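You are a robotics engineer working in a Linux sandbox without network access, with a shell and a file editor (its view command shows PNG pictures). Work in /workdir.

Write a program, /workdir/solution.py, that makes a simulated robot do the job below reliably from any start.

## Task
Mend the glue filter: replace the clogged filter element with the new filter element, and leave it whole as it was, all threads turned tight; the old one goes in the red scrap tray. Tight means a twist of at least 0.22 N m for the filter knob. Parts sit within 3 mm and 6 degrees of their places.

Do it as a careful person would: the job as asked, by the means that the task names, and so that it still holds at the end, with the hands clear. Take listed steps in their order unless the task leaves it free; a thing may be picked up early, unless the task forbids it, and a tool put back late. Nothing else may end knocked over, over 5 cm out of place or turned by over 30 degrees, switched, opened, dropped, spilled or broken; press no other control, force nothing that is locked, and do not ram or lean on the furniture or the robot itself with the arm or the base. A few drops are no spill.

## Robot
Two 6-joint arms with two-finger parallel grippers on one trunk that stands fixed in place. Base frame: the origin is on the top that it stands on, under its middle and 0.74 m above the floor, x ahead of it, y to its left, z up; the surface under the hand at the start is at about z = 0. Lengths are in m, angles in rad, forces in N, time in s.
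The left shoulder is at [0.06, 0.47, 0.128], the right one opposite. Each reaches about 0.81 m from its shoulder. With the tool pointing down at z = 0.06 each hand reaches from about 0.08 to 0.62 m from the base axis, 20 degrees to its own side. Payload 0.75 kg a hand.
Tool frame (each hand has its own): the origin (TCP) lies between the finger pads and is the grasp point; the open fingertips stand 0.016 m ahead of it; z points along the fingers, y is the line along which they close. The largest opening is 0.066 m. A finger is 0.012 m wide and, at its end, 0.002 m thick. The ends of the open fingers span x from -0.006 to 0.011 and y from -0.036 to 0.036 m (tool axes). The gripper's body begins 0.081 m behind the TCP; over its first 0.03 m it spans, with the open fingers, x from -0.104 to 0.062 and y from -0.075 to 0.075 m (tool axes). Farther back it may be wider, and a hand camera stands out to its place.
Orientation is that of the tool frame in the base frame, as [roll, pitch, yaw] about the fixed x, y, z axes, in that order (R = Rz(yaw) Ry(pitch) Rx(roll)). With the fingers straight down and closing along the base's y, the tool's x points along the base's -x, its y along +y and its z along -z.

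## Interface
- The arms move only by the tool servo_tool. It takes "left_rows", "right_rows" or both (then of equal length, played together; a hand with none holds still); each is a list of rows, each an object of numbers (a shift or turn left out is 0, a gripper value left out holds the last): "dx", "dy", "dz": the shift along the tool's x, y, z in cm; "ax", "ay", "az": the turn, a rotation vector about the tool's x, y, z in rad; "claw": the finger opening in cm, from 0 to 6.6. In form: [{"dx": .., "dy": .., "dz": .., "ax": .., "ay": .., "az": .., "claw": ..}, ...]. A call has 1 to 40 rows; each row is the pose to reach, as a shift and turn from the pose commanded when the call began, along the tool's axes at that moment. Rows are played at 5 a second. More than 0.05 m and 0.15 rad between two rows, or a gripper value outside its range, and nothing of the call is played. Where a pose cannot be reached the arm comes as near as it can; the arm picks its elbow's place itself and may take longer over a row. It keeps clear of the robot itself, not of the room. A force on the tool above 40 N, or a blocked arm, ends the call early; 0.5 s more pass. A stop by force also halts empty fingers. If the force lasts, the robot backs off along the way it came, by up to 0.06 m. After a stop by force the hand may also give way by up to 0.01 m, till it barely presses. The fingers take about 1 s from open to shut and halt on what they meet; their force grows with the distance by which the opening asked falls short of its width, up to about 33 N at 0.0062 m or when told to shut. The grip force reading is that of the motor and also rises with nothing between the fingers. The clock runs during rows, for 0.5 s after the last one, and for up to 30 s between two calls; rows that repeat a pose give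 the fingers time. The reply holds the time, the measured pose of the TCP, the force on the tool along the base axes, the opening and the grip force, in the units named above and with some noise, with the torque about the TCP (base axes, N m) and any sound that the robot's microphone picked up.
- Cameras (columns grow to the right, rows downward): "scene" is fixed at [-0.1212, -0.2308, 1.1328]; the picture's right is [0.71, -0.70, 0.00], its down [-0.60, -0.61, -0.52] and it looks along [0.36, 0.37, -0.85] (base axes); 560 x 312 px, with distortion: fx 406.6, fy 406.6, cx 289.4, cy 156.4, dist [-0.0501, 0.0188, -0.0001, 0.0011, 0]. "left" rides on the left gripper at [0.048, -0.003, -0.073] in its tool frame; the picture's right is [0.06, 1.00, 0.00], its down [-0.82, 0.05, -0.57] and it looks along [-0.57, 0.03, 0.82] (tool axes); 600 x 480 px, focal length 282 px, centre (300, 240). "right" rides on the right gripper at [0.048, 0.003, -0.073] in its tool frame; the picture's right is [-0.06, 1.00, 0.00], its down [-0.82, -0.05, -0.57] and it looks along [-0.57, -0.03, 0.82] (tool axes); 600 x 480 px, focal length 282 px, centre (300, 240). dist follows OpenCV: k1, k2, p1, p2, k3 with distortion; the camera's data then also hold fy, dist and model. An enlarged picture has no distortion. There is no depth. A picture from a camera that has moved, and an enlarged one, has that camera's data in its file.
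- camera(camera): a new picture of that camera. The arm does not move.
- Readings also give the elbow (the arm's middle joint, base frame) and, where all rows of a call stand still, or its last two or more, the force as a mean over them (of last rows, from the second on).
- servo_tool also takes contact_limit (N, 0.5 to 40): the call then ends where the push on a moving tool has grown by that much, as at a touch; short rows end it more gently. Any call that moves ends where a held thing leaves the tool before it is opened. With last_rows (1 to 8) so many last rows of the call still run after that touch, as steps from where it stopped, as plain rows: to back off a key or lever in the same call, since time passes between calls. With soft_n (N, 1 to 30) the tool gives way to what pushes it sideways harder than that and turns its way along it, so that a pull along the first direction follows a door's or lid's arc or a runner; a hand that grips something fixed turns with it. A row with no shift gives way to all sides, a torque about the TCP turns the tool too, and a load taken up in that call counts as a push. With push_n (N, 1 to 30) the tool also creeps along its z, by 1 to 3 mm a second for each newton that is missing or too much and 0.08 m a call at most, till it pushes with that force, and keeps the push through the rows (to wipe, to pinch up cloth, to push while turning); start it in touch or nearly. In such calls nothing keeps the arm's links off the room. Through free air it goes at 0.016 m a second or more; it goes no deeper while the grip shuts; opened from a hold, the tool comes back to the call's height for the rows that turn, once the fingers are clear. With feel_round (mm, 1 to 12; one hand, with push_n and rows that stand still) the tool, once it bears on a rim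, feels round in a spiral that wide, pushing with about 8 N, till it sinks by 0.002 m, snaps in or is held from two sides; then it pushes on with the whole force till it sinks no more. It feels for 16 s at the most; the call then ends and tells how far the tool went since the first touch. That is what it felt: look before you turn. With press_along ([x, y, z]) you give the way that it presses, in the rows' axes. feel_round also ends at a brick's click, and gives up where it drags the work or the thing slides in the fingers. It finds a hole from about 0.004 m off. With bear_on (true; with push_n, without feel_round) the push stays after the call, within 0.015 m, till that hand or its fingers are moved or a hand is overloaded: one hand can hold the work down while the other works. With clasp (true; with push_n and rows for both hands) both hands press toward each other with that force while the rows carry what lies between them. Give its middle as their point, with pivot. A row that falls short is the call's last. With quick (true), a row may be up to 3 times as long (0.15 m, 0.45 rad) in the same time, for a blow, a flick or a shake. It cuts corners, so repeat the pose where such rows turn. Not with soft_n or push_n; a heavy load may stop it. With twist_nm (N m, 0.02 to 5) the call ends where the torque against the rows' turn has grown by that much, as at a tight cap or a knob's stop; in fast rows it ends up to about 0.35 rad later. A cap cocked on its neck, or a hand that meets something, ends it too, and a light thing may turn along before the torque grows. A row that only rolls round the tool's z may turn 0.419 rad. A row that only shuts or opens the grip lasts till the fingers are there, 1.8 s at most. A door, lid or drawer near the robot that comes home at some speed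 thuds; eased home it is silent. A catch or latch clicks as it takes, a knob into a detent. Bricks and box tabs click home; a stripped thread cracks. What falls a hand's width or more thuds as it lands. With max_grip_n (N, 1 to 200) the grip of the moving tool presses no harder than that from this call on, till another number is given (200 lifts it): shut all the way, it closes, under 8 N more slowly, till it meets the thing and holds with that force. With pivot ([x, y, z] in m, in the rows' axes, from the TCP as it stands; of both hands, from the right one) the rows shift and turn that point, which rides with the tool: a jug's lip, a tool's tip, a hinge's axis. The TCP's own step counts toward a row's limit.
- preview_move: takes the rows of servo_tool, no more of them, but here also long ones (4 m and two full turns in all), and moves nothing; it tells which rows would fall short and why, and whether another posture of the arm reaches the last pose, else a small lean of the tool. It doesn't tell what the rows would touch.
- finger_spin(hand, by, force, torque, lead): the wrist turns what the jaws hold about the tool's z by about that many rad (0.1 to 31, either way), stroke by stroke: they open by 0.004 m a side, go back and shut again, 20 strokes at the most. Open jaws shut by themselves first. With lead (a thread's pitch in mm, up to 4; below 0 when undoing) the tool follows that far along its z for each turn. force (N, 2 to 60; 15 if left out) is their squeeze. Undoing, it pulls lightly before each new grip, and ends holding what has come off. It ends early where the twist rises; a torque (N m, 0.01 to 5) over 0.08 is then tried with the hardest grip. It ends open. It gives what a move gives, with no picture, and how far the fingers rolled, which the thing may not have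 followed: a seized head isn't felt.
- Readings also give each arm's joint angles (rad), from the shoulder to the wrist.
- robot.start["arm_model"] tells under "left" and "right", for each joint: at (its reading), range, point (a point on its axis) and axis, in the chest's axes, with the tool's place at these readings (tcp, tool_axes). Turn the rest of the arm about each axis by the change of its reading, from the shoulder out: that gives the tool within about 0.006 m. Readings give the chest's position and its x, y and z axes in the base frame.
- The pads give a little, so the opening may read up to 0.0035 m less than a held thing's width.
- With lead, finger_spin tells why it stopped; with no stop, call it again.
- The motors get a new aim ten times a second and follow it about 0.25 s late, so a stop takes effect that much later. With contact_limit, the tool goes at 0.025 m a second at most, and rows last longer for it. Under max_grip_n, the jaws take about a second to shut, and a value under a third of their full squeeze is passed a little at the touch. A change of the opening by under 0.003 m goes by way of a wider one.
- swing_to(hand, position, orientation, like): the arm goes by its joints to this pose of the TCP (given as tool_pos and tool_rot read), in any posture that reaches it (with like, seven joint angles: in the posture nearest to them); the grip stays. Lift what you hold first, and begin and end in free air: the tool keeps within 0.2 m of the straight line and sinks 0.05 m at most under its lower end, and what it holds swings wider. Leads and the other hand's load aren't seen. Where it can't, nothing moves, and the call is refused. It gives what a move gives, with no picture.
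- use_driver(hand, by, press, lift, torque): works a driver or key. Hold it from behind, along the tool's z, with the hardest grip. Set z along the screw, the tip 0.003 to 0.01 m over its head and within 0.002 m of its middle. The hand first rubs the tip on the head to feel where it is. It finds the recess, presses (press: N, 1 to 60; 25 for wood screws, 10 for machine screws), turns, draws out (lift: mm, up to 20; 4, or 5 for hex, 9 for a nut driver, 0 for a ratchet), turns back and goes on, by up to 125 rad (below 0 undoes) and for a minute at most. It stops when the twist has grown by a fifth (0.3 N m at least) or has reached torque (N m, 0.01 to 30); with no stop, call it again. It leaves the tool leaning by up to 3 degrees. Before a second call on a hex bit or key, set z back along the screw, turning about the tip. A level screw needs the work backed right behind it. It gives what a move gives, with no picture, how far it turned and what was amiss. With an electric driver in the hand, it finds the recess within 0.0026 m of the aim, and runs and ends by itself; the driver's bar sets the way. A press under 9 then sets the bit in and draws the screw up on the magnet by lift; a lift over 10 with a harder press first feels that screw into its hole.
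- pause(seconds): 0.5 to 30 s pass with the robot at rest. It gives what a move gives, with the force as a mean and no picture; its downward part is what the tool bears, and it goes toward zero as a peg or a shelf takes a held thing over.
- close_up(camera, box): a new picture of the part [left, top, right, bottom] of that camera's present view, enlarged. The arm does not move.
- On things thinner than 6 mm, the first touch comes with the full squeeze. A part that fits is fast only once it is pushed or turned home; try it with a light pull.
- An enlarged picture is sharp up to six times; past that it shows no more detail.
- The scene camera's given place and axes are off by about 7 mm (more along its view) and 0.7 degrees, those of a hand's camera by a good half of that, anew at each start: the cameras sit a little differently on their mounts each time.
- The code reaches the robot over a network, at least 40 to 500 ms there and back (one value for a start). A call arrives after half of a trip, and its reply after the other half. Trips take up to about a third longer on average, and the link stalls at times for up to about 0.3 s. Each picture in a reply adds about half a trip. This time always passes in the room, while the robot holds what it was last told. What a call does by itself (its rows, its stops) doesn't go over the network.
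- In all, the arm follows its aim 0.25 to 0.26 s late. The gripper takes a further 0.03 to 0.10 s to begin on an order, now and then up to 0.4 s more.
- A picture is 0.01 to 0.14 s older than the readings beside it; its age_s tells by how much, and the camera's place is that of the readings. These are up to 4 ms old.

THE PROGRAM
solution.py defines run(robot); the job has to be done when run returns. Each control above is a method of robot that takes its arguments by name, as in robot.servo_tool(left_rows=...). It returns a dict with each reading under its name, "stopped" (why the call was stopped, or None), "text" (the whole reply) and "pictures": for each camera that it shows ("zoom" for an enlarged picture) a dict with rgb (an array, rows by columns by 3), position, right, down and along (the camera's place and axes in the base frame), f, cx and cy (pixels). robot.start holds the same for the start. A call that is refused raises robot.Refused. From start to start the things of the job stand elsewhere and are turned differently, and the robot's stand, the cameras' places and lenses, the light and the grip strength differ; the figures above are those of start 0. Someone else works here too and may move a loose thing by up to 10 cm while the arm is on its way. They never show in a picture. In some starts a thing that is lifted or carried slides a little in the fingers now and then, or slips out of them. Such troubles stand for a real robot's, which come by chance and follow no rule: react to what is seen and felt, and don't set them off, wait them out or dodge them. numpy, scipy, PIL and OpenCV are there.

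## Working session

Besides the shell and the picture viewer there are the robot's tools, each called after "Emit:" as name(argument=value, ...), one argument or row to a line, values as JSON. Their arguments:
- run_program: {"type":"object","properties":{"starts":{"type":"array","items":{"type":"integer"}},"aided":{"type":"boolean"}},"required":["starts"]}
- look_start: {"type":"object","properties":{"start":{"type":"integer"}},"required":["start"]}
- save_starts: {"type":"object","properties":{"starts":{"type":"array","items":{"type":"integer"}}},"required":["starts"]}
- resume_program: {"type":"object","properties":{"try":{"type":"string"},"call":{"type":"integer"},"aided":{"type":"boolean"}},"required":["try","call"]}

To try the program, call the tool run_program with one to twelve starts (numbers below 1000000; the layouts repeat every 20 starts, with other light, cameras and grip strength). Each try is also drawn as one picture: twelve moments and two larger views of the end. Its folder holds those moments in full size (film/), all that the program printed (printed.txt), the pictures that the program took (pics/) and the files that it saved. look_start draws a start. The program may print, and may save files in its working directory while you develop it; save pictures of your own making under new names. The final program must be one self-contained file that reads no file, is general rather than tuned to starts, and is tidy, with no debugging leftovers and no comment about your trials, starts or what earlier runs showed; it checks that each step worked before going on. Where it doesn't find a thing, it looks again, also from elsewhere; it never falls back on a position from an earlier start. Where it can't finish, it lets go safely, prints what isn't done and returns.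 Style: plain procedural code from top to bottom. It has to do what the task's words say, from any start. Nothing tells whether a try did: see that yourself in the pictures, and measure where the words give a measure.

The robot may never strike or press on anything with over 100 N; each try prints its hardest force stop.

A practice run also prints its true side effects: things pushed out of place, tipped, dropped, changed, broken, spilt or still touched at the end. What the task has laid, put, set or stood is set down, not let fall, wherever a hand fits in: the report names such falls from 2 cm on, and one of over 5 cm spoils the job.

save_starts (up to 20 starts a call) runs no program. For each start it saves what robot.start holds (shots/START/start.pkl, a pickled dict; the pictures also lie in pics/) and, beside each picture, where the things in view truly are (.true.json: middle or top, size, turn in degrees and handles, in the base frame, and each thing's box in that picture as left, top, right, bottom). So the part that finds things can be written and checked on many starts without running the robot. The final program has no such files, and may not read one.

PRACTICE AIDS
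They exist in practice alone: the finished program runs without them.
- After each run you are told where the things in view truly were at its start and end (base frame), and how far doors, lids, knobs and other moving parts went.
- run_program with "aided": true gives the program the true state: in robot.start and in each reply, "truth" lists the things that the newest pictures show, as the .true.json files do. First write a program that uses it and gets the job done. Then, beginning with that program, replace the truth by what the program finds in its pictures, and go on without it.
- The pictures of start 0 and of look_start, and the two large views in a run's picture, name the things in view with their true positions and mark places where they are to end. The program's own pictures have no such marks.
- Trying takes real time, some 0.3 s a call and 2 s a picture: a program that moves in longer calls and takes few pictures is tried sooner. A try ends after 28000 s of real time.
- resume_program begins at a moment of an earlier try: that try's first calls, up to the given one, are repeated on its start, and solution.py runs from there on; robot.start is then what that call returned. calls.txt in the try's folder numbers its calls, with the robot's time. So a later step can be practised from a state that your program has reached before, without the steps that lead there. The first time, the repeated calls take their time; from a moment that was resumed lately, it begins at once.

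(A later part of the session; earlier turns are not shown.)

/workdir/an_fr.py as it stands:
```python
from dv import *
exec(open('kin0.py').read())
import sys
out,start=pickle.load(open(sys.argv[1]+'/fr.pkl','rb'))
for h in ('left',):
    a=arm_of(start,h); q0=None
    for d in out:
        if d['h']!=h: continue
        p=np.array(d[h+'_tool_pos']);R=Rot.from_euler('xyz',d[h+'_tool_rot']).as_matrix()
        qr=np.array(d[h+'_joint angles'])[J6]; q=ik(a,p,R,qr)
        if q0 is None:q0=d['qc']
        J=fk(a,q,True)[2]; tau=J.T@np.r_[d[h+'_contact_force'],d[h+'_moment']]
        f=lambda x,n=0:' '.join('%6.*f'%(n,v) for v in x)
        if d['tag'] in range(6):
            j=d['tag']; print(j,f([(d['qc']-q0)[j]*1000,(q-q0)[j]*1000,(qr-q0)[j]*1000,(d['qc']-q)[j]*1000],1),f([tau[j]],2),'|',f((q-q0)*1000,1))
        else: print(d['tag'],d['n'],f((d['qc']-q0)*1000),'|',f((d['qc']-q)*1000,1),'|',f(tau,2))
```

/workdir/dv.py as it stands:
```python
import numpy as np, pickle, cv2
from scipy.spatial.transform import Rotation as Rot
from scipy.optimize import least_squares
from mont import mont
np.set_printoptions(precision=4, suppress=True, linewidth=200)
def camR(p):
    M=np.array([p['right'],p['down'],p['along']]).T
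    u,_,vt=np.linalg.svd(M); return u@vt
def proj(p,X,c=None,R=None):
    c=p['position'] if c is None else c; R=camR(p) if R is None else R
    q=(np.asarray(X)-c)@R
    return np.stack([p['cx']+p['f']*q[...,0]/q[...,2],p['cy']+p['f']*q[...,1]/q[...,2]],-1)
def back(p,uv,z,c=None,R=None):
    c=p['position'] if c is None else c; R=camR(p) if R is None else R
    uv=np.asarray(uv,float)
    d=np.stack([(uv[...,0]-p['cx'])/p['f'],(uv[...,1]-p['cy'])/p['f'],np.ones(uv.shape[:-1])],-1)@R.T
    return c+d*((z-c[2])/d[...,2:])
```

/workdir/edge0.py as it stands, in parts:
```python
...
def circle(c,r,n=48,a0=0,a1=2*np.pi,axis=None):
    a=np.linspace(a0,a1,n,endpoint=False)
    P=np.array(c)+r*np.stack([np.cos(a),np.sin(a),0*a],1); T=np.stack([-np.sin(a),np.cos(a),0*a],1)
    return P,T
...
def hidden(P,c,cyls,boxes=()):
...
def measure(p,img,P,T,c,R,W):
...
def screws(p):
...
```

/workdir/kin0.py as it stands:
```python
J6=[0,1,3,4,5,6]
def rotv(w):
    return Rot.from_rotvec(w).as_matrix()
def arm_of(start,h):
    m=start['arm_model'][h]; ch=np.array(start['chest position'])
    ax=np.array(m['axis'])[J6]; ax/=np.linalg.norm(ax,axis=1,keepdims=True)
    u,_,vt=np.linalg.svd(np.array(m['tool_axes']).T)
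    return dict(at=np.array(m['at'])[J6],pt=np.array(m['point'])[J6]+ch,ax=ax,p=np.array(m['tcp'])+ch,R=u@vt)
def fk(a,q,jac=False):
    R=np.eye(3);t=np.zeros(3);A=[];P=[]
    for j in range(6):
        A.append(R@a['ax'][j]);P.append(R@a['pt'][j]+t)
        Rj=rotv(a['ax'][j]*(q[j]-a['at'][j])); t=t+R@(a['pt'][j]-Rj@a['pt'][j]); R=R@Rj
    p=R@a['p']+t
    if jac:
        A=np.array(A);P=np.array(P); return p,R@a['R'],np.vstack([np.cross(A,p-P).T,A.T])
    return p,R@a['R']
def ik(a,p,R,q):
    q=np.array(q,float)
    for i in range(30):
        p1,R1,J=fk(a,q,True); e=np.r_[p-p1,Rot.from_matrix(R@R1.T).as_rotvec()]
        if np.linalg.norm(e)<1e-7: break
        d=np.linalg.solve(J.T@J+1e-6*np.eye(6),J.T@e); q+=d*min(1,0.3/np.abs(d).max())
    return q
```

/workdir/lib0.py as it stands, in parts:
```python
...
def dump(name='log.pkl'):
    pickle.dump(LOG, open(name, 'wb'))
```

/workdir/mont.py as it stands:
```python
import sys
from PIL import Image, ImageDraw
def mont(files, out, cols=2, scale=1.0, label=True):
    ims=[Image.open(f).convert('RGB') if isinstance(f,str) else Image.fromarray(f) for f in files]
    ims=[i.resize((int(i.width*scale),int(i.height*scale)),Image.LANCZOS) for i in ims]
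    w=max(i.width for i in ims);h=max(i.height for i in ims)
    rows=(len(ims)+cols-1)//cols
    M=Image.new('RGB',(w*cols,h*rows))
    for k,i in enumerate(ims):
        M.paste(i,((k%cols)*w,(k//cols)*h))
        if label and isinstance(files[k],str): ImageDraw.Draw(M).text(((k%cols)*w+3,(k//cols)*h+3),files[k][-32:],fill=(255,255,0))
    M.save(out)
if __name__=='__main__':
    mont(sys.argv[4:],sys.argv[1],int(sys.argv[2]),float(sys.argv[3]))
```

View /workdir/v/a.png

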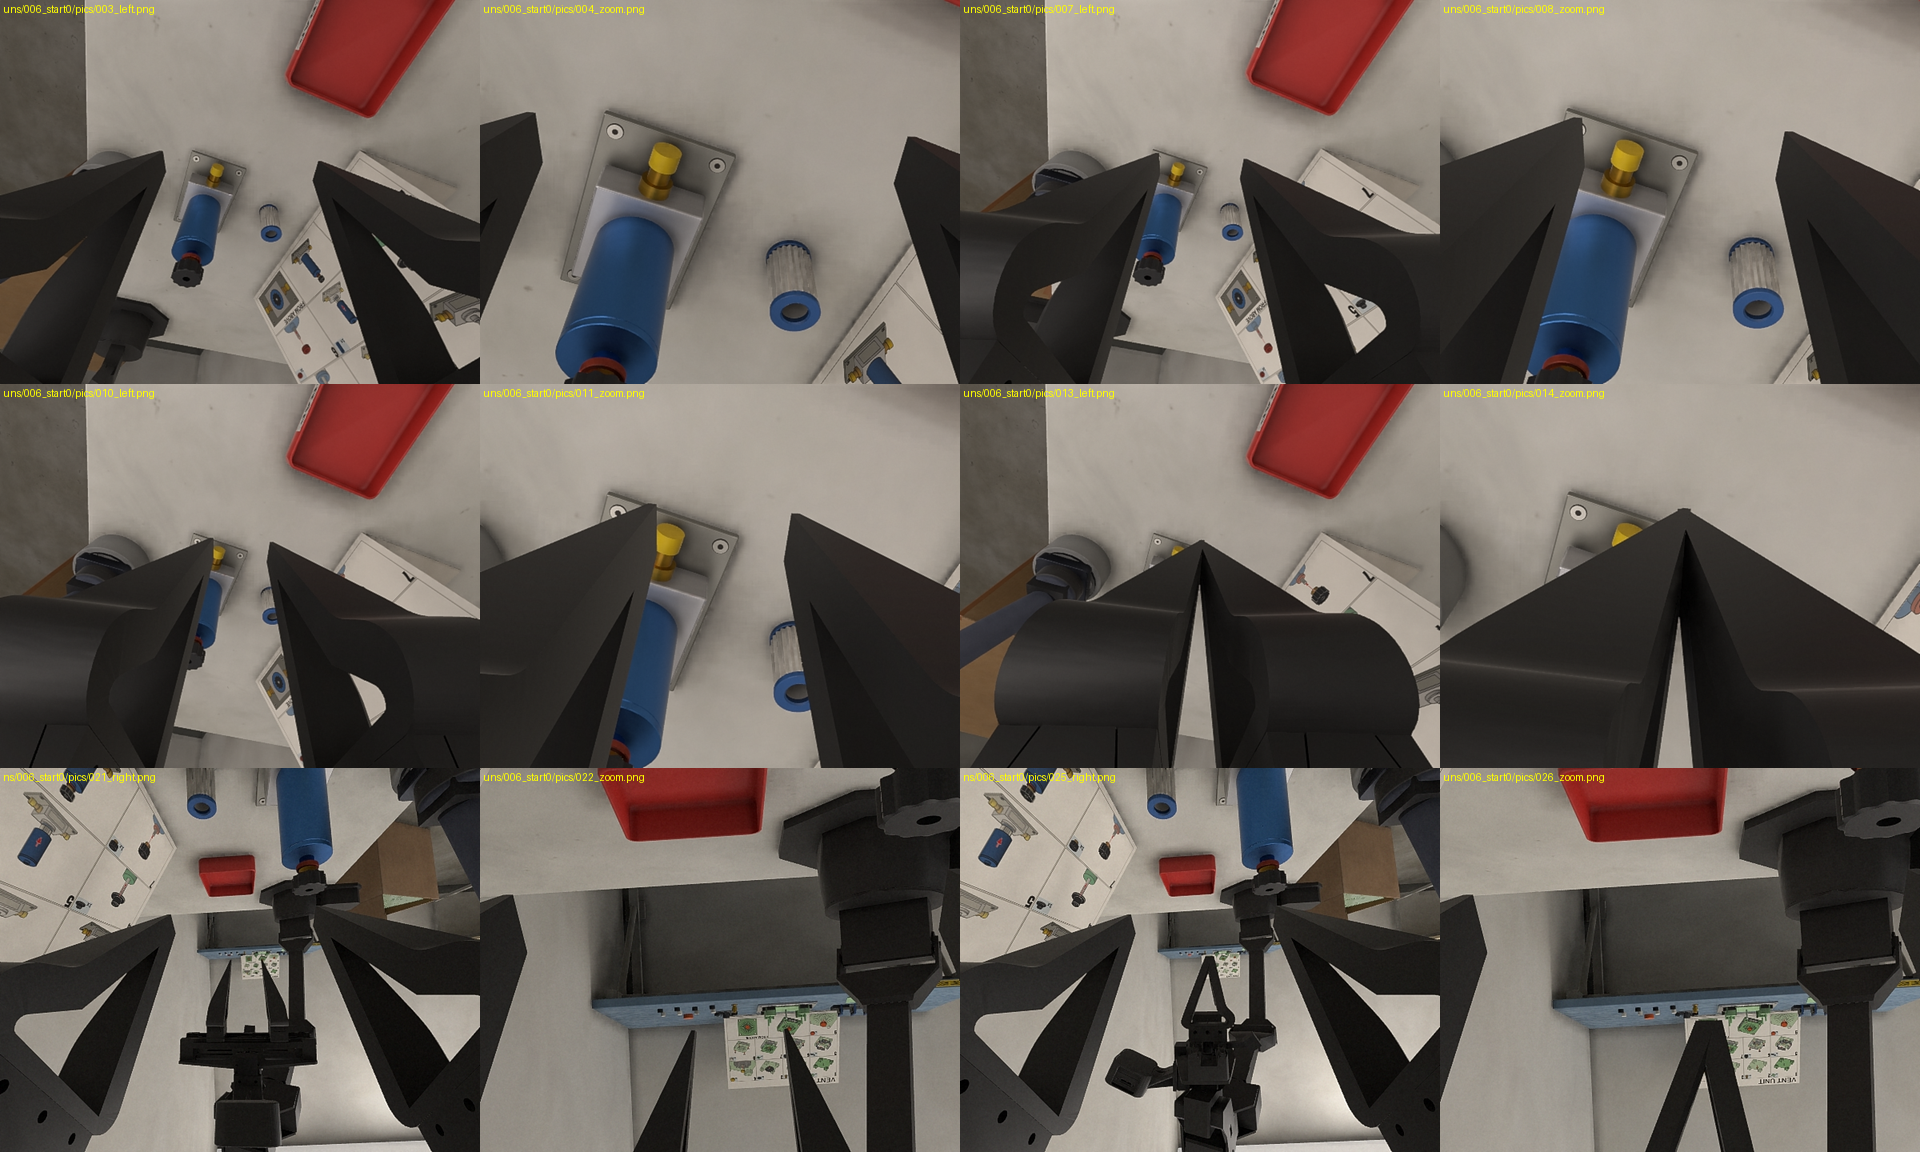

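```bash
cd /workdir; cat > cal1.py <<'EOF'
from edge0 import *
exec(open('kin0.py').read())
L=pickle.load(open('runs/004_start0/log.pkl','rb')); start=L[0][1]
Z=[d for t,d in L if t=='zoom']
old=pickle.load(open('cal0.pkl','rb'))
O=np.array([0.148,0.02,0])
for h in ('left','right'):
    a=arm_of(start,h)
    p0=start['pictures'][h]; P0=np.array(start[h+'_tool_pos']);R0=Rot.from_euler('xyz',start[h+'_tool_rot']).as_matrix()
    mp=R0.T@(p0['position']-P0); mR=R0.T@camR(p0); print(mp,mR)
    V=[]
    for d,o in zip(Z,old):
        if d['hand']!=h: continue
        p=d['pic']; R=camR(p)@mR.T; P=p['position']-R@mp
        q=ik(a,P,R,np.array(d[h+'_joint angles'])[J6])
        V.append(dict(p=p,q=q,sc=screws(p),x=o['x'],img=p['rgb'].astype(np.float32)))
    def cam(th,q):
        p,R,J=fk(a,q,True); 
        g=-J[2]  # lever of a weight at the tool
        p,R=fk(a,q+th[:6]+np.r_[0,th[12]*(g[1]-.45),th[13]*(g[2]-.3),0,th[14]*g[4],0])
        return p+R@(mp+th[6:9])+np.r_[th[15:17],0], R@rotv(th[9:12])@mR
    sig=np.r_[[.04]*6,[.004]*3,[.008]*3,[.05]*3,.001,.001]
    ok=[v for v in V if np.linalg.norm(v['x'][:3]-V[1]['x'][:3])<.003]
    def r0(th):
        r=[th/sig]
        for v in ok:
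            c,R=cam(th,v['q']); r+=[(c-v['p']['position']-v['x'][:3])/.0005,Rot.from_matrix(R@(rotv(v['x'][3:])@camR(v['p'])).T).as_rotvec()/.002]
        return np.concatenate(r)
    th=least_squares(r0,np.zeros(17),x_scale=sig).x
    dims=np.array([.0065,.1295,.0269,.166,.0042])
    def model(dm):
        E=[circle((0,0,dm[1]),dm[2],64),circle((0,0,dm[3]),dm[4],24)]
        return np.vstack([e[0] for e in E])+O,np.vstack([e[1] for e in E]),O+np.array([(a*.035,b*.065,dm[0]) for a in(1,-1) for b in (1,-1)])
    def rv(v,th,dm):
        c,R=cam(th,v['q']); P,T,Sc=model(dm); q,n,k=v['m']
        return np.concatenate([proj(v['p'],Sc[i],c,R)-u for i,u in v['pairs']]+[np.zeros(0)]),((proj(v['p'],P,c,R)-q)*n).sum(1)[k]
    def r1(x):
        r=[x[:17]/sig,(x[17:]-dims0)/.002]
        for v in V:
            s,e=rv(v,x[:17],x[17:]); r+=[s/.3,e/1.5]
        return np.concatenate(r)
    dims0=dims.copy()
    for W in (12,6,3,2):
        for v in V:
            c,R=cam(th,v['q']);P,T,Sc=model(dims); pr=proj(v['p'],Sc,c,R); sc=v['sc']
            hid=hidden(Sc,c,[(*O[:2],.029,.035,.128),(*O[:2],.019,.15,.1655)])
            v['pairs']=[(i,sc[np.argmin(np.linalg.norm(sc-pr[i],axis=1))]) for i in range(4) if len(sc) and not hid[i] and np.linalg.norm(sc-pr[i],axis=1).min()<W+1]
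            q,n,k=measure(v['p'],v['img'],P,T,c,R,W); k&=~hidden(P,c,[(*O[:2],.019,.15,.1655)]); v['m']=q,n,k
        x=least_squares(r1,np.r_[th,dims],x_scale=np.r_[sig,[.002]*5],loss='soft_l1').x; th=x[:17];dims=x[17:]
    print(h,'off deg',np.degrees(th[:6]),'mount',th[6:9]*1000,np.degrees(th[9:12]),'flex',th[12:15],th[15:]*1000,dims*1000)
    for v in V:
        s,e=rv(v,th,dims); print(np.round(v['q'],2),np.round(s,2),np.median(abs(e)).round(2) if len(e) else '')
    pickle.dump(th,open(f'th_{h}.pkl','wb'))
EOF
time python3 cal1.py
```

```text
[ 0.0478 -0.0025 -0.0729] [[ 0.0589 -0.8168 -0.5739]
 [ 0.9983  0.0486  0.0333]
 [ 0.0007 -0.5749  0.8182]]
left off deg [-0.8103 -0.3231  0.1565  2.3329  0.8007  0.3127] mount [ 2.6231 -0.524   1.1959] [-0.0751  0.1057 -0.0079] flex [ 0.0128 -0.0301  0.0038] [3.228  1.1774] [  7.0194 130.7531  26.8136 166.9496   4.2804]
[ 1.38  0.38  0.97 -0.01  1.79 -0.  ] [-0.02 -0.32  0.08 -0.28  0.05 -0.34] 0.67
[ 1.38  0.38  1.1  -0.    1.68  0.  ] [-0.01  0.41  0.02  0.35 -0.05  0.26] 0.37
[1.38 0.36 1.23 0.   1.57 0.  ] [-0.56 -0.19 -0.49 -0.35] 0.55
[ 1.38  0.35  1.13 -0.    1.66  0.  ] [ 0.07 -0.41  0.15 -0.49] 0.56
[ 1.38  0.35  0.98 -0.    1.79 -0.  ] [0.25 0.16 0.24 0.14 0.25 0.08] 0.45
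[ 1.36  0.18  1.37 -0.    1.6  -0.02] [ 0.26  0.01  0.38 -0.1 ] 0.47
[ 1.32  0.02  1.77 -0.    1.34 -0.06] [-0.71 -0.12 -0.42 -0.23] 1.08
[ 1.32  0.06  1.89  0.    1.15 -0.06] [-1.02  0.21 -0.53 -0.11] 
[ 1.33  0.03  1.62 -0.    1.53 -0.05] [-0.05  0.01 -0.   -0.03] 0.83
[ 1.24  0.2   1.3  -0.    1.62 -0.14] [ 0.41 -0.09  0.2  -0.39  0.64 -0.15] 0.6
[ 1.44  0.18  1.4  -0.    1.59  0.06] [ 0.37  0.06  0.5   0.04  0.18 -0.04] 0.78
[1.39 0.32 1.13 0.   1.67 0.5 ] [ 0.23 -0.18  0.25 -0.17  0.23 -0.23] 0.39
[ 1.38  0.36  1.11 -0.    1.68 -0.5 ] [-0.12  0.11 -0.24  0.16 -0.1  -0.02] 0.3
[ 1.38  0.49  0.9  -0.    1.9  -0.  ] [-0.    0.1  -0.13  0.01 -0.23  0.35] 0.27
[ 1.38  0.27  1.29 -0.    1.46  0.  ] [] 0.71
[ 1.31  0.32  1.14  0.15  1.66 -0.05] [0.09 0.17 0.14 0.03] 0.27
[ 1.44  0.36  1.12 -0.14  1.67  0.04] [-0.12  0.33 -0.15  0.22 -0.3   0.31] 0.31
[ 1.39  0.36  1.11 -0.01  1.68  0.01] [-0.37 -0.08 -0.33 -0.16 -0.38 -0.09] 0.21
[ 1.38  0.36  1.11  0.01  1.67 -1.  ] [-0.12  0.52  0.04  0.37] 0.26
[ 1.38  0.36  1.11  0.    1.67 -1.76] [-0.03 -0.21 -0.05  0.06 -0.21 -0.04 -0.05  0.15] 0.3
[ 1.38  0.36  1.12 -0.    1.67 -0.02] [-0.52  0.05 -0.54 -0.07] 0.64
[1.38 0.36 1.12 0.   1.68 1.01] [-0.26  0.   -0.41 -0.17 -0.25 -0.1  -0.32 -0.26] 0.5
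[ 1.38  0.36  1.12 -0.01  1.67  0.01] [-0.12  0.2  -0.24  0.08] 0.26
[ 0.0468  0.0017 -0.0725] [[-0.0597 -0.8164 -0.5743]
 [ 0.9982 -0.0487 -0.0345]
 [ 0.0002 -0.5754  0.8179]]
right off deg [ 0.1616 -0.3096  0.2029 -0.7188  0.2843  0.9251] mount [ 0.6379 -1.7488 -7.8815] [-0.1297  0.1793  0.0522] flex [ 0.0032 -0.0021 -0.016 ] [0.8333 2.0609] [  6.6303 130.0673  26.8815 166.2942   4.2923]
[ 1.4   0.61  0.58 -0.    1.95  0.  ] [-0.09 -0.42 -0.27 -0.16 -0.1  -0.34] 0.51
[ 1.4   0.56  0.83 -0.    1.78  0.02] [ 0.63 -0.1   0.51 -0.14  0.49 -0.11] 0.53
[1.4  0.51 0.97 0.   1.67 0.02] [0.22 0.36] 0.23
[1.39 0.51 0.85 0.   1.77 0.02] [-0.29 -0.82 -0.17 -0.5  -0.27 -0.88] 0.67
[1.39 0.57 0.62 0.   1.93 0.01] [0.64 1.36 0.31 1.27 0.53 1.58] 0.42
[ 1.37  0.34  1.17 -0.    1.66 -0.01] [ 0.11  0.08  0.1  -0.15] 0.27
[ 1.35  0.15  1.61  0.    1.39 -0.03] [0.44 0.28 0.12 0.05] 0.89
[ 1.35  0.17  1.75  0.    1.19 -0.03] [ 1.24  0.18  0.84 -0.19] 1.68
[ 1.35  0.16  1.45 -0.    1.57 -0.03] [-0.19 -0.2  -0.28 -0.38] 0.36
[ 1.26  0.34  1.09 -0.    1.69 -0.12] [-0.49 -0.31 -0.62 -0.34] 0.69
[ 1.46  0.32  1.2  -0.    1.65  0.08] [-0.42  0.33 -0.07  0.3  -0.43  0.24] 0.8
[ 1.39  0.49  0.86  0.    1.76 -0.48] [ 0.21 -0.15  0.24 -0.02  0.23 -0.11] 0.18
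[ 1.4   0.54  0.81 -0.    1.8   0.5 ] [-0.14 -0.08 -0.05 -0.04] 0.2
[1.39 0.75 0.46 0.01 2.09 0.02] [1.09 0.29 0.8  0.55 1.17 0.39] 0.95
[ 1.39  0.42  1.07 -0.    1.54  0.01] [] 0.39
[ 1.46  0.49  0.85 -0.15  1.77  0.04] [0.42 2.25] 1.15
[ 1.34  0.54  0.81  0.14  1.8  -0.01] [-1.34 -0.93 -1.23 -1.07] 0.75
[1.39 0.54 0.82 0.01 1.79 0.01] [ 0.17 -0.11  0.27 -0.21  0.15 -0.17] 0.24
[ 1.39  0.54  0.84 -0.01  1.78 -0.98] [ 0.09 -0.03 -0.05  0.12 -0.1  -0.02] 0.24
[ 1.39  0.53  0.84 -0.    1.78 -1.75] [-0.16  0.08 -0.29  0.08 -0.16  0.11 -0.23  0.02] 0.36
[ 1.39  0.53  0.83 -0.    1.79  0.  ] [-0.01  0.48 -0.04  0.32 -0.11  0.51] 0.48
[ 1.39  0.53  0.82 -0.    1.78  1.02] [-0.12 -0.21 -0.13 -0.04 -0.33 -0.38 -0.36 -0.06] 0.35
[1.39 0.52 0.83 0.   1.79 0.02] [0.36 0.23 0.19 0.01 0.2  0.21] 0.18
real	0m9.919s
user	0m13.502s
sys	0m0.379s
```

```bash
cd /workdir; sed -i "s/for h in ('left',)/for h in ('right',)/" an_fr.py; python3 an_fr.py runs/005_start0 | awk '{ if ($1 ~ /^[0-5]$/) {printf "%s:%s/%s  ", $2,$3,$5; n++; if (n%24==0) print "\n"} else if ($1=="rand") print $0 }' | cut -c1-600 | head -40
```

```text
6.0:5.2/0.8  12.0:11.3/0.7  18.0:17.6/0.4  24.0:20.5/3.5  30.0:28.4/1.6  36.0:36.0/0.0  30.0:35.4/-5.4  24.0:28.8/-4.8  18.0:23.1/-5.1  12.0:17.1/-5.1  6.0:10.6/-4.6  0.0:4.9/-4.9  -6.0:-0.9/-5.1  -12.0:-9.5/-2.5  -18.0:-14.3/-3.7  -24.0:-19.1/-4.9  -30.0:-25.4/-4.6  -36.0:-31.8/-4.2  -30.0:-31.7/1.7  -24.0:-27.2/3.2  -18.0:-20.4/2.4  -12.0:-12.3/0.3  -6.0:-7.6/1.6  0.0:-0.6/0.6  

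6.0:12.0/-6.0  12.0:18.3/-6.3  18.0:23.0/-5.0  24.0:33.7/-9.7  30.0:35.6/-5.6  36.0:44.7/-8.7  30.0:44.6/-14.6  24.0:45.9/-21.9  18.0:45.6/-27.6  12.0:45.5/-33.5  6.0:44.7/-38.7  0.0:44.5/-44.5  -6.0:40.1/-46.1  -12.0:23.4/-35.4  -18.0:22.1/-40.1  -24.0:19.1/-43.1  -30.0:13.5/-43.5  -36.0:8.5/-44.5  -30.0:6.1/-36.1  -24.0:5.9/-29.9  -18.0:6.0/-24.0  -12.0:4.3/-16.3  -6.0:4.4/-10.4  0.0:5.4/-5.4  

6.0:10.3/-4.3  12.0:14.4/-2.4  18.0:21.0/-3.0  24.0:27.8/-3.8  30.0:32.0/-2.0  36.0:35.1/0.9  30.0:35.2/-5.2  24.0:36.9/-12.9  18.0:28.7/-10.7  12.0:26.7/-14.7  6.0:20.3/-14.3  0.0:11.4/-11.4  -6.0:12.6/-18.6  -12.0:7.1/-19.1  -18.0:-0.3/-17.7  -24.0:-4.4/-19.6  -30.0:-13.2/-16.8  -36.0:-21.3/-14.7  -30.0:-19.2/-10.8  -24.0:-19.2/-4.8  -18.0:-13.1/-4.9  -12.0:-5.4/-6.6  -6.0:-1.1/-4.9  0.0:4.8/-4.8  

6.0:-1.6/7.6  12.0:5.7/6.3  18.0:11.7/6.3  24.0:19.8/4.2  30.0:26.9/3.1  36.0:33.0/3.0  30.0:33.0/-3.0  24.0:26.9/-2.9  18.0:18.8/-0.8  12.0:18.8/-6.8  6.0:6.7/-0.7  0.0:6.6/-6.6  -6.0:0.5/-6.5  -12.0:-5.7/-6.3  -18.0:-11.8/-6.2  -24.0:-24.9/0.9  -30.0:-25.0/-5.0  -36.0:-37.1/1.1  -30.0:-34.1/4.1  -24.0:-27.0/3.0  -18.0:-19.9/1.9  -12.0:-19.9/7.9  -6.0:-12.8/6.8  0.0:-3.7/3.7  

6.0:-0.7/6.7  12.0:3.2/8.8  18.0:5.8/12.2  24.0:17.3/6.7  30.0:29.7/0.3  36.0:28.9/7.1  30.0:28.5/1.5  24.0:17.3/6.7  18.0:19.8/-1.8  12.0:8.0/4.0  6.0:8.4/-2.4  0.0:2.4/-2.4  -6.0:-5.8/-0.2  -12.0:-12.2/0.2  -18.0:-17.7/-0.3  -24.0:-22.1/-1.9  -30.0:-31.7/1.7  -36.0:-31.5/-4.5  -30.0:-30.9/0.9  -24.0:-31.2/7.2  -18.0:-26.6/8.6  -12.0:-19.7/7.7  -6.0:-15.0/9.0  0.0:-8.4/8.4  

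6.0:3.9/2.1  12.0:4.0/8.0  18.0:9.6/8.4  24.0:17.2/6.8  30.0:25.2/4.8  36.0:32.4/3.6  30.0:32.0/-2.0  24.0:26.7/-2.7  18.0:22.0/-4.0  12.0:17.7/-5.7  6.0:13.2/-7.2  0.0:6.0/-6.0  -6.0:-2.9/-3.1  -12.0:-7.8/-4.2  -18.0:-12.2/-5.8  -24.0:-17.1/-6.9  -30.0:-23.4/-6.6  -36.0:-28.1/-7.9  -30.0:-28.0/-2.0  -24.0:-27.6/3.6  -18.0:-24.0/6.0  -12.0:-18.7/6.7  -6.0:-10.7/4.7  0.0:-1.8/1.8  

rand 2    -14     -9    -21     -7     -0     15 |   -1.6  -26.9  -18.6   -5.4    3.0    5.7 |   0.37   0.93   1.17   0.17   0.56  -0.05
rand 4     -4    -28    -17     55     21    -16 |    1.1  -43.8   -6.2    6.1    6.1   -4.6 |  -0.09   0.47  -0.99  -0.05  -1.23   0.05
rand 2    -27    -20     -0      1    -15    -26 |   -1.7  -33.2   -2.4   -4.9   -1.3   -1.0 |  -0.19  -0.51  -1.59  -0.03  -1.05   0.00
rand 4      9     -7     -4    -11    -59      2 |    1.1  -21.5  -10.6   -1.9   -7.5   -1.0 |  -0.11   0.94   1.51  -0.01   0.93  -0.00
rand 2    -21    -20    -13     15    -23    -29 |   -3.6  -31.9  -21.8    3.6   11.2   -2.8 |   0.10   1.37   0.97   0.02  -0.00   0.03
rand 4     15    -19     11     -6      6    -25 |    3.3  -32.5    0.3   -4.7    7.2    0.8 |  -0.23   0.04  -1.15  -0.05  -1.15   0.01
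rand 4     17     24     13     11    -75      5 |    2.5   -6.1   -3.1    2.5   -3.4    2.7 |  -0.24  -0.62  -0.32  -0.15   0.16  -0.01
rand 4     -3    -13      1      8     -5     -9 |   -1.9  -43.2  -14.3   -0.0    7.5    1.0 |   0.10   1.29   0.96   0.11   0.04   0.01
rand 2     25    -22     21      4    -16     -6 |    5.0  -38.8   -5.3   -5.9    3.4    1.7 |  -0.02  -0.60  -2.02   0.04  -1.38  -0.03
rand 2     14      7    -11    -22      6     19 |   -1.3  -10.8  -17.5   -3.6    6.9    2.2 |   0.11   1.31   2.19   0.10   1.12  -0.01
rand 4     -2      8     -8      1     -6      6 |   -2.6  -11.2   -9.1    2.9    1.4   -2.5 |   0.17   0.50   1.98   0.03   1.43   0.06
rand 2     13     -5      7     -7      6    -21 |    2.9  -22.6   -7.9   -4.7   13.5   -4.5 |   0.12  -0.65  -1.66   0.10  -1.19   0.03
rand 2     24    -34    -21      5     29      6 |    4.4  -36.8  -22.1   -0.9    9.4    4.7 |  -0.11   0.63   0.05  -0.08  -0.32  -0.04
rand 2    -29     -4     -0     34     12    -31 |   -4.3   -5.8   -1.1    4.3   -1.8   -2.5 |   0.37  -0.74  -0.79   0.16  -0.19   0.02
rand 3     41     -8    -18     29     -1     -7 |    2.3  -11.1  -11.2   -0.6   -4.6    1.6 |  -0.10   0.59   1.23  -0.06   0.87   0.00
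rand 2     17     20    -28     40     19     -8 |   -2.5   -5.7  -16.7    1.1    7.2   -0.7 |   0.38   0.74   2.13   0.13   1.45   0.03
rand 3    -16    -19      2    -13    -15     16 |   -5.0  -41.4   -2.5   -2.4   -0.5    4.0 |   0.13   0.01  -1.92   0.11  -1.67  -0.00
rand 3     -8     15     27    -22    -12     19 |    3.1   -6.8    0.0   -4.7    4.4    0.2 |  -0.31  -0.53  -0.59  -0.12  -0.30  -0.02
rand 4     14      5     23    -22    -30    -17 |    1.7  -17.8   -6.5   -2.7    1.8   -5.6 |  -0.24  -0.42  -0.62  -0.08  -0.21   0.02
rand 4    -16    -10    -20    -12    -20      7 |   -2.4  -30.4  -20.1    1.4   10.2    4.5 |   0.17   0.97   1.06   0.10   0.30   0.03
rand 4     16    -10     -4    -12     11      2 |    4.1  -31.7   -1.1   -0.0    1.6   -4.3 |  -0.06   0.43  -0.03  -0.06  -0.39  -0.03
rand 2    -22      7      9     -7     12    -29 |   -1.9  -13.8   -6.5   -0.1    4.3    2.1 |  -0.18  -0.66  -1.03  -0.08  -0.44   0.06
rand 2     42    -27     18    -22     23     -8 |    3.4  -41.0   -3.4   -4.1    8.2    1.4 |  -0.02  -0.42  -2.15   0.02  -1.71   0.01
rand 4      1     22     -6    -59    -15      4 |   -1.5   -4.0  -18.8   -6.2    4.0    3.1 |   0.08   0.09   1.17   0.12   1.11  -0.01
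rand 4     -9     15     20     -3    -30     28 |   -2.5  -11.8   -3.8    4.2    4.3   -0.4 |   0.28  -0.74  -0.82   0.09  -0.26  -0.02
rand 4     -6     42     -7    -23     -3     22 |    0.7   -3.3  -21.8   -1.0   11.6   -2.7 |  -0.05   0.75   2.21   0.05   1.46   0.00
rand 2    -19     39    -18     19     11     -3 |   -3.5  -10.0  -13.2    5.4    8.2   -5.7 |   0.18   0.95   1.97   0.04   1.17  -0.00
rand 4    -30     27     -1    -11     15     21 |   -2.5  -23.2    1.9   -3.9    6.1    7.6 |   0.18  -0.45  -1.10   0.11  -0.83   0.01
```

```bash
mkdir -p /workdir/src; cd /workdir; cat > src/10_arm.py <<'EOF'
# ---------------------------------------------------------------- arm model

JOINTS = [0, 1, 3, 4, 5, 6]
UP = np.array([0.0, 0.0, 1.0])
# Calibration: joint offsets, camera shift and turn, sag of three joints, shift of the base, turn of the filter.
CAL_SPREAD = np.array([0.02] * 3 + [0.04] * 3 + [0.005] * 3 + [0.008] * 3 + [0.02] * 3 + [0.02] * 2 + [0.15])


def turn(vector):
    return Rotation.from_rotvec(vector).as_matrix()


def turn_of(matrix):
    return Rotation.from_matrix(matrix).as_rotvec()


def squared(matrix):
    u, _, vt = np.linalg.svd(np.array(matrix, float))
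    return u @ vt


def unit(vector):
    return vector / np.maximum(np.linalg.norm(vector, axis=-1, keepdims=True), 1e-12)


def pointing_down(heading, lean=0.0):
    """Tool axes for fingers down and a camera that looks toward heading; lean tips the fingers that way."""
    return turn(UP * heading) @ np.diag([-1.0, 1.0, -1.0]) @ turn([0.0, -lean, 0.0])


def forward(arm, q):
    """Tool place, tool axes and Jacobian at joint angles q."""
    rot, shift, axes, points = np.eye(3), np.zeros(3), [], []
    steps = turn(arm["axes"] * (q - arm["zero"])[:, None])
    for axis, point, step in zip(arm["axes"], arm["points"], steps):
        axes.append(rot @ axis)
        points.append(rot @ point + shift)
        shift = shift + rot @ (point - step @ point)
        rot = rot @ step
    place = rot @ arm["tcp"] + shift
    jac = np.vstack([np.cross(axes, place - np.array(points)).T, np.array(axes).T])
    return place, rot @ arm["tool"], jac


def true_forward(arm, q, cal=None):
    """Where the tool really is when the joints read q."""
    cal = arm["cal"] if cal is None else cal
    lever = -forward(arm, q)[2][2]
    sag = np.array([0.0, cal[12] * (lever[1] - 0.45), cal[13] * (lever[2] - 0.3), 0.0, cal[14] * lever[4], 0.0])
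    place, axes, jac = forward(arm, q + cal[:6] + sag)
    return place + [cal[15], cal[16], 0.0], axes, jac


def inverse(arm, place, axes, q, model=true_forward):
    """Joint angles near q for a tool pose, and how far they miss it."""
    for _ in range(40):
        p, r, jac = model(arm, q)
        miss = np.r_[place - p, turn_of(axes @ r.T)]
        if np.linalg.norm(miss) < 1e-5:
            break
        step = np.linalg.solve(jac.T @ jac + 1e-5 * np.eye(6), jac.T @ miss)
        q = np.clip(q + step * min(1.0, 0.3 / max(np.abs(step).max(), 1e-9)), *arm["range"].T)
    return q, float(np.linalg.norm(miss))


def tool_pose(arm):
    return true_forward(arm, arm["q"])[:2]


def picture_axes(picture):
    return squared(np.array([picture["right"], picture["down"], picture["along"]]).T)


def make_arm(robot, side):
    start = robot.start
    model, chest = start["arm_model"][side], np.array(start["chest position"])
    arm = {"robot": robot, "side": side, "zero": np.array(model["at"])[JOINTS],
           "points": np.array(model["point"])[JOINTS] + chest, "axes": unit(np.array(model["axis"])[JOINTS]),
           "range": np.array(model["range"])[JOINTS] + [0.05, -0.05], "tcp": np.array(model["tcp"]) + chest,
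           "tool": squared(np.array(model["tool_axes"]).T), "cal": np.zeros(len(CAL_SPREAD)), "views": [],
           "bias": np.zeros(6), "doubt": np.full(6, 0.01), "band": np.ones(6)}
    arm["base"] = arm["points"][1]
    read(arm, start)
    place, axes, _ = forward(arm, arm["q"])
    picture = start["pictures"][side]
    arm["mount"] = axes.T @ (picture["position"] - place), axes.T @ picture_axes(picture)
    arm["aim"] = arm["q"].copy()
    return arm


def read(arm, reply):
    side = arm["side"]
    axes = Rotation.from_euler("xyz", reply[side + "_tool_rot"]).as_matrix()
    angles = np.array(reply[side + "_joint angles"])[JOINTS]
    arm["q"] = inverse(arm, np.array(reply[side + "_tool_pos"]), axes, angles, forward)[0]
    arm["opening"] = reply[side + "_gripper_width"]
    arm["reply"] = reply


# ---------------------------------------------------------------- moving

def friction_band(arm, q):
    """Middle and half width of the band in which a joint's aim may lie without moving the joint."""
    lever = -forward(arm, q)[2][2]
    middle = np.array([0.0, -0.042 * lever[1], -0.030 * lever[2], 0.0, 0.001, 0.0])
    half = np.array([0.0028, 0.042 * lever[1], 0.020 * abs(lever[2]), 0.0035, 0.0055, 0.005])
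    return middle + arm["bias"], half * arm["band"]


def learn_friction(arm, ways):
    """A joint that has just run has its aim on the band's edge."""
    middle, half = friction_band(arm, arm["q"])
    surprise = arm["aim"] - arm["q"] - middle - ways * half
    gain = arm["doubt"] ** 2 / (arm["doubt"] ** 2 + 0.002 ** 2) * np.abs(ways)
    arm["bias"] = arm["bias"] + gain * surprise
    arm["doubt"] = np.hypot(arm["doubt"] * np.sqrt(1 - gain), 0.0008)


def rows_for(arm, aims):
    place, axes, _ = forward(arm, arm["aim"])
    rows = []
    for aim in aims:
        p, r, _ = forward(arm, aim)
        values = np.r_[100 * axes.T @ (p - place), turn_of(axes.T @ r)]
        rows.append(dict(zip(("dx", "dy", "dz", "ax", "ay", "az"), values.tolist())))
    return rows


def follow(arm, path, claw=None, **options):
    """Run the joints along a path of wanted readings, with every aim led by its joint's friction."""
    for first in range(0, len(path), 36):
        before, last, lag, ways, aims = arm["q"], arm["q"], arm["aim"] - arm["q"], np.zeros(6), []
        for q in path[first:first + 36]:
            going = np.abs(q - last) > 0.0007
            ways = np.where(going, np.sign(q - last), ways)
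            last = np.where(going, q, last)
            middle, half = friction_band(arm, q)
            aims.append(q + np.where(ways != 0, middle + ways * half, lag))
        rows = rows_for(arm, aims)
        if claw is not None:
            rows[0]["claw"] = 100 * claw
        reply = arm["robot"].servo_tool(**{arm["side"] + "_rows": rows}, **options)
        read(arm, reply)
        arm["aim"] = aims[-1]
        trace(arm, "follow", ways=ways, goal=last)
        if reply["stopped"]:
            lose_aim(arm)
            return False
        if not options:
            learn_friction(arm, ways * (ways * (arm["q"] - before) > 0.004))
    return True


def lose_aim(arm):
    """The robot has set its own aim; take it to lie mid band until the next move shows better."""
    arm["aim"] = arm["q"] + friction_band(arm, arm["q"])[0]
    arm["doubt"] = np.full(6, 0.02)


def line_to(arm, place, axes, step):
    p, r = tool_pose(arm)
    swing = turn_of(axes @ r.T)
    count = int(max(np.linalg.norm(place - p) / step, np.linalg.norm(swing) / 0.09)) + 1
    q, path = arm["q"], []
    for share in np.arange(1, count + 1) / count:
        q = inverse(arm, p + share * (place - p), turn(share * swing) @ r, q)[0]
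        path.append(q)
    return path


def move(arm, place, axes=None, step=0.022, **options):
    axes = tool_pose(arm)[1] if axes is None else axes
    return follow(arm, line_to(arm, np.array(place, float), axes, step), **options)


def settle(arm, place, axes, near=0.0005, level=0.001, tries=10):
    """Bring the tool to a pose in small steps; the joints stick and slip, so it can take a few."""
    for _ in range(tries):
        p, r, jac = true_forward(arm, arm["q"])
        miss, twist = place - p, turn_of(axes @ r.T)
        if np.hypot(*miss[:2]) < near and abs(miss[2]) < level and np.linalg.norm(twist) < 0.025:
            return True
        weight = np.array([1 / near, 1 / near, 1 / level, 60.0, 60.0, 60.0])
        best = None
        for chosen in itertools.product((False, True), repeat=6):
            chosen = np.array(chosen)
            if chosen.any():
                a, b = weight[:, None] * jac[:, chosen], weight * np.r_[miss, twist]
                step = np.linalg.lstsq(a, b, rcond=None)[0]
                scatter = np.sum((a * np.array([0.0007, 0.002, 0.002, 0.002, 0.0025, 0.002])[chosen]) ** 2)
                cost = np.sum((a @ step - b) ** 2) + scatter
                if best is None or cost < best[0]:
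                    best = cost, chosen, step
        q = arm["q"].copy()
        q[best[1]] += best[2]
        before, asked = arm["q"], q - arm["q"]
        follow(arm, [q, q])
        stuck = (np.abs(asked) > 0.0007) & (np.sign(asked) * (arm["q"] - before) < 0.3 * np.abs(asked))
        arm["bias"] = arm["bias"] + 0.0012 * np.sign(asked) * stuck
    return False


def jaws(arm, opening, force=None):
    options = {} if force is None else {"max_grip_n": force}
    read(arm, arm["robot"].servo_tool(**{arm["side"] + "_rows": [{"claw": 100 * opening}]}, **options))
    trace(arm, "jaws")
EOF
cat > src/00_head.py <<'EOF'
import itertools

import cv2
import numpy as np
from scipy.optimize import least_squares
from scipy.spatial.transform import Rotation

EOF
cat > dbg.py <<'EOF'
import pickle, time
np.set_printoptions(precision=4, suppress=True, linewidth=220)
TRACE = []
def trace(arm, tag, **kw):
    r = arm["reply"]; s = arm["side"]
    TRACE.append(dict(kw, tag=tag, side=s, q=arm["q"].copy(), aim=arm["aim"].copy(), bias=arm["bias"].copy(), t=r.get("t"), F=r.get(s+"_contact_force"), M=r.get(s+"_moment"), w=arm["opening"], g=r.get(s+"_gripper_force"), stopped=r["stopped"], pose=tool_pose(arm)))
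def tell(arm, tag=""):
    p, R = tool_pose(arm); r = arm["reply"]; s = arm["side"]
    extra = [l for l in r["text"].split("\n") if not l.startswith(("left", "right", "chest", "t:"))]
    print(tag, s, "t", r.get("t"), "p", np.round(p*1000, 1), "tilt", np.round(np.degrees(R[:2, 2]), 2), "w %.1f" % (arm["opening"]*1000), "g", r.get(s+"_gripper_force"), "F", r.get(s+"_contact_force"), "M", r.get(s+"_moment"), r["stopped"], extra)
def truth(reply, names=None):
    for t in reply.get("truth", []):
        if 'centre' in t and t['name'] not in ('leaflet', 'red scrap tray'): print("     ", t["name"], t["centre"], t["size"], "tilt", t.get("tilt"), "yaw", t['yaw'], t.get("foot_top_z"))
def dump(**kw):
    pickle.dump(dict(kw, trace=TRACE), open("trace.pkl", "wb"))
EOF
python3 -c "
import pickle,numpy as np;print(repr(np.round(pickle.load(open('th_left.pkl','rb')),5).tolist()));print(repr(np.round(pickle.load(open('th_right.pkl','rb')),5).tolist()))"
```

```text
[-0.01414, -0.00564, 0.00273, 0.04072, 0.01398, 0.00546, 0.00262, -0.00052, 0.0012, -0.00131, 0.00184, -0.00014, 0.01281, -0.03008, 0.00382, 0.00323, 0.00118]
[0.00282, -0.0054, 0.00354, -0.01255, 0.00496, 0.01615, 0.00064, -0.00175, -0.00788, -0.00226, 0.00313, 0.00091, 0.00319, -0.00208, -0.01599, 0.00083, 0.00206]
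```

```bash
cd /workdir; cat > exp_common.py <<'EOF'
TH=dict(left=[-0.01414, -0.00564, 0.00273, 0.04072, 0.01398, 0.00546, 0.00262, -0.00052, 0.0012, -0.00131, 0.00184, -0.00014, 0.01281, -0.03008, 0.00382, 0.00323, 0.00118,0],
right=[0.00282, -0.0054, 0.00354, -0.01255, 0.00496, 0.01615, 0.00064, -0.00175, -0.00788, -0.00226, 0.00313, 0.00091, 0.00319, -0.00208, -0.01599, 0.00083, 0.00206,0])
PICS=[]
def snap(arm,box=None,tag=''):
    r = arm['robot'].camera(camera=arm['side']) if box is None else arm['robot'].close_up(camera=arm['side'],box=box)
    p=list(r['pictures'].values())[0]; PICS.append(dict(p,side=arm['side'],tag=tag,truth=r.get('truth'),q=arm['q'].copy()))
    return r
def setup(robot):
    A={s:make_arm(robot,s) for s in ('left','right')}
    for s in A: A[s]['cal']=np.array(TH[s])
    return A['left'],A['right']
def at(arm,p,R,tag='',**k):
    t=arm['reply']['t']; move(arm,p,R); e=tool_pose(arm)[0]-p; ok=settle(arm,np.array(p),R,**k); tell(arm,tag+' first %s ok %s dt %.1f'%(np.round(e*1000,1),ok,arm['reply']['t']-t))
EOF
cat src/00_head.py src/10_arm.py dbg.py exp_common.py > solution.py; cat >> solution.py <<'EOF'
def run(robot):
    L,Rr=setup(robot)
    D=pointing_down(-1.38); X,Y=0.148,0.02
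    move(Rr,[0.15,-0.25,0.28],pointing_down(1.57)); move(Rr,[0.15,-0.075,0.12],pointing_down(1.57,0.95)); tell(Rr)
    move(L,[0.2,0.25,0.28],D); tell(L)
    at(L,[X,Y,0.20],D); at(L,[X,Y,0.164],D)
    snap(L,[200,120,400,280]); snap(Rr,[200,160,400,320])
    for i in range(3):
        r=robot.finger_spin(hand='left',by=-31,force=25,lead=-1.25); read(L,r); lose_aim(L); tell(L,'spin'); 
        snap(L,[200,120,400,280]); truth(snap(Rr,[200,160,400,320]))
        if L['opening']<0.037: break
    dump(pics=PICS)
EOF
```

```text
(no output)
```

Emit:
run_program(
  starts=[0],
  aided=true,
)

```text
start 0: the program ran to its end; ended at 253 s after 34 calls; force stops 0; side effects: none; picture: runs/007_start0/film.png
truly, at the start (base frame, m): new filter element middle [0.262, 0.026, 0.03], turned -3.0 degrees; filter housing middle [0.148, 0.02, 0.087], turned -90.0 degrees; filter knob middle [0.148, 0.02, 0.155], turned -90.0 degrees; red scrap tray top [0.248, 0.3, 0.004], turned -90.0 degrees; red scrap tray middle [0.248, 0.3, 0.018], turned -90.0 degrees
truly, at the end (base frame, m): new filter element middle [0.262, 0.026, 0.03], turned -3.0 degrees; filter housing middle [0.148, 0.02, 0.087], turned -90.0 degrees; fibre washer middle [0.148, 0.02, 0.141], turned -90.0 degrees; filter knob middle [0.148, 0.02, 0.162], turned 57.0 degrees; leaflet middle [0.435, -0.025, 0.133], turned -90.0 degrees; red scrap tray middle [0.248, 0.3, 0.018], turned -90.0 degrees
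 right t 7.2 p [154.6 -75.3 123.7] tilt [ 0.77 46.63] w 66.0 g 0.1 F [0.3, 0.7, 1.5] M [-0.07, -0.05, -0.07] None []
 left t 11.1 p [200.5 250.9 285.6] tilt [ 1.34 -0.62] w 66.0 g 0.1 F [-1.5, 2.6, -1.0] M [0.17, 0.06, 0.02] None []
 first [0.3 0.6 0.5] ok True dt 11.7 left t 22.8 p [148.4  19.8 200.2] tilt [-0.19  0.38] w 66.0 g 0.1 F [0.3, -6.2, 0.4] M [-0.07, -0.01, 0.02] None []
 first [1.  0.5 1.8] ok False dt 11.8 left t 34.6 p [148.2  20.9 164.1] tilt [ 0.35 -0.28] w 66.0 g 0.0 F [-1.2, 2.9, 0.0] M [-0.04, 0.06, 0.0] None []
spin left t 110.4 p [148.7  20.  170.4] tilt [-0.19  0.53] w 66.0 g 0.0 F [-0.4, 4.0, -1.6] M [-0.15, 0.0, -0.01] None ['fingers rolled: -15.184', 'strokes: 6']
      new filter element [0.262, 0.026, 0.03] [0.034, 0.034, 0.06] tilt 0 yaw -3.0 [0.0, 0.06]
      filter housing [0.148, 0.02, 0.087] [0.054, 0.054, 0.104] tilt 0 yaw -90.0 [0.035, 0.139]
      fibre washer [0.148, 0.02, 0.141] [0.024, 0.024, 0.005] tilt 0 yaw -90.0 [0.139, 0.144]
      filter knob [0.148, 0.02, 0.158] [0.036, 0.036, 0.023] tilt 0 yaw 61.0 [0.146, 0.169]
spin left t 180.9 p [148.9  20.1 170.4] tilt [-0.61  1.  ] w 66.0 g 0.1 F [0.0, -0.9, -0.1] M [0.09, -0.01, 0.02] None ['fingers rolled: -12.392', 'strokes: 5']
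      new filter element [0.262, 0.026, 0.03] [0.034, 0.034, 0.06] tilt 0 yaw -3.0 [0.0, 0.06]
      filter housing [0.148, 0.02, 0.087] [0.054, 0.054, 0.104] tilt 0 yaw -90.0 [0.035, 0.139]
      fibre washer [0.148, 0.02, 0.141] [0.024, 0.024, 0.005] tilt 0 yaw -90.0 [0.139, 0.144]
      filter knob [0.148, 0.02, 0.16] [0.036, 0.036, 0.023] tilt 0 yaw 50.0 [0.149, 0.172]
spin left t 252.2 p [148.1  21.5 174.6] tilt [-1.09  1.89] w 66.0 g 0.1 F [-0.3, -0.5, 0.1] M [0.14, 0.0, 0.01] None ['fingers rolled: -12.741', 'strokes: 5']
      new filter element [0.262, 0.026, 0.03] [0.034, 0.034, 0.06] tilt 0 yaw -3.0 [0.0, 0.06]
      filter housing [0.148, 0.02, 0.087] [0.054, 0.054, 0.104] tilt 0 yaw -90.0 [0.035, 0.139]
      fibre washer [0.148, 0.02, 0.141] [0.024, 0.024, 0.005] tilt 0 yaw -90.0 [0.139, 0.144]
      filter knob [0.148, 0.02, 0.162] [0.036, 0.036, 0.023] tilt 0 yaw 57.0 [0.151, 0.174]
```

```bash
cd /workdir; cat > last.sh <<'EOF'
#!/bin/bash
# montage of the newest run's pictures
D=$(ls -d runs/* | tail -1); echo $D
python3 mont.py v/a.png ${1:-4} ${2:-0.8} $(ls $D/pics/*.png | grep -v /000_ | tail -${3:-24})
EOF
chmod +x last.sh; ./last.sh; cat $(ls -d runs/* | tail -1)/printed.txt
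```

```text
runs/007_start0
 right t 7.2 p [154.6 -75.3 123.7] tilt [ 0.77 46.63] w 66.0 g 0.1 F [0.3, 0.7, 1.5] M [-0.07, -0.05, -0.07] None []
 left t 11.1 p [200.5 250.9 285.6] tilt [ 1.34 -0.62] w 66.0 g 0.1 F [-1.5, 2.6, -1.0] M [0.17, 0.06, 0.02] None []
 first [0.3 0.6 0.5] ok True dt 11.7 left t 22.8 p [148.4  19.8 200.2] tilt [-0.19  0.38] w 66.0 g 0.1 F [0.3, -6.2, 0.4] M [-0.07, -0.01, 0.02] None []
 first [1.  0.5 1.8] ok False dt 11.8 left t 34.6 p [148.2  20.9 164.1] tilt [ 0.35 -0.28] w 66.0 g 0.0 F [-1.2, 2.9, 0.0] M [-0.04, 0.06, 0.0] None []
spin left t 110.4 p [148.7  20.  170.4] tilt [-0.19  0.53] w 66.0 g 0.0 F [-0.4, 4.0, -1.6] M [-0.15, 0.0, -0.01] None ['fingers rolled: -15.184', 'strokes: 6']
      new filter element [0.262, 0.026, 0.03] [0.034, 0.034, 0.06] tilt 0 yaw -3.0 [0.0, 0.06]
      filter housing [0.148, 0.02, 0.087] [0.054, 0.054, 0.104] tilt 0 yaw -90.0 [0.035, 0.139]
      fibre washer [0.148, 0.02, 0.141] [0.024, 0.024, 0.005] tilt 0 yaw -90.0 [0.139, 0.144]
      filter knob [0.148, 0.02, 0.158] [0.036, 0.036, 0.023] tilt 0 yaw 61.0 [0.146, 0.169]
spin left t 180.9 p [148.9  20.1 170.4] tilt [-0.61  1.  ] w 66.0 g 0.1 F [0.0, -0.9, -0.1] M [0.09, -0.01, 0.02] None ['fingers rolled: -12.392', 'strokes: 5']
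      new filter element [0.262, 0.026, 0.03] [0.034, 0.034, 0.06] tilt 0 yaw -3.0 [0.0, 0.06]
      filter housing [0.148, 0.02, 0.087] [0.054, 0.054, 0.104] tilt 0 yaw -90.0 [0.035, 0.139]
      fibre washer [0.148, 0.02, 0.141] [0.024, 0.024, 0.005] tilt 0 yaw -90.0 [0.139, 0.144]
      filter knob [0.148, 0.02, 0.16] [0.036, 0.036, 0.023] tilt 0 yaw 50.0 [0.149, 0.172]
spin left t 252.2 p [148.1  21.5 174.6] tilt [-1.09  1.89] w 66.0 g 0.1 F [-0.3, -0.5, 0.1] M [0.14, 0.0, 0.01] None ['fingers rolled: -12.741', 'strokes: 5']
      new filter element [0.262, 0.026, 0.03] [0.034, 0.034, 0.06] tilt 0 yaw -3.0 [0.0, 0.06]
      filter housing [0.148, 0.02, 0.087] [0.054, 0.054, 0.104] tilt 0 yaw -90.0 [0.035, 0.139]
      fibre washer [0.148, 0.02, 0.141] [0.024, 0.024, 0.005] tilt 0 yaw -90.0 [0.139, 0.144]
      filter knob [0.148, 0.02, 0.162] [0.036, 0.036, 0.023] tilt 0 yaw 57.0 [0.151, 0.174]
```

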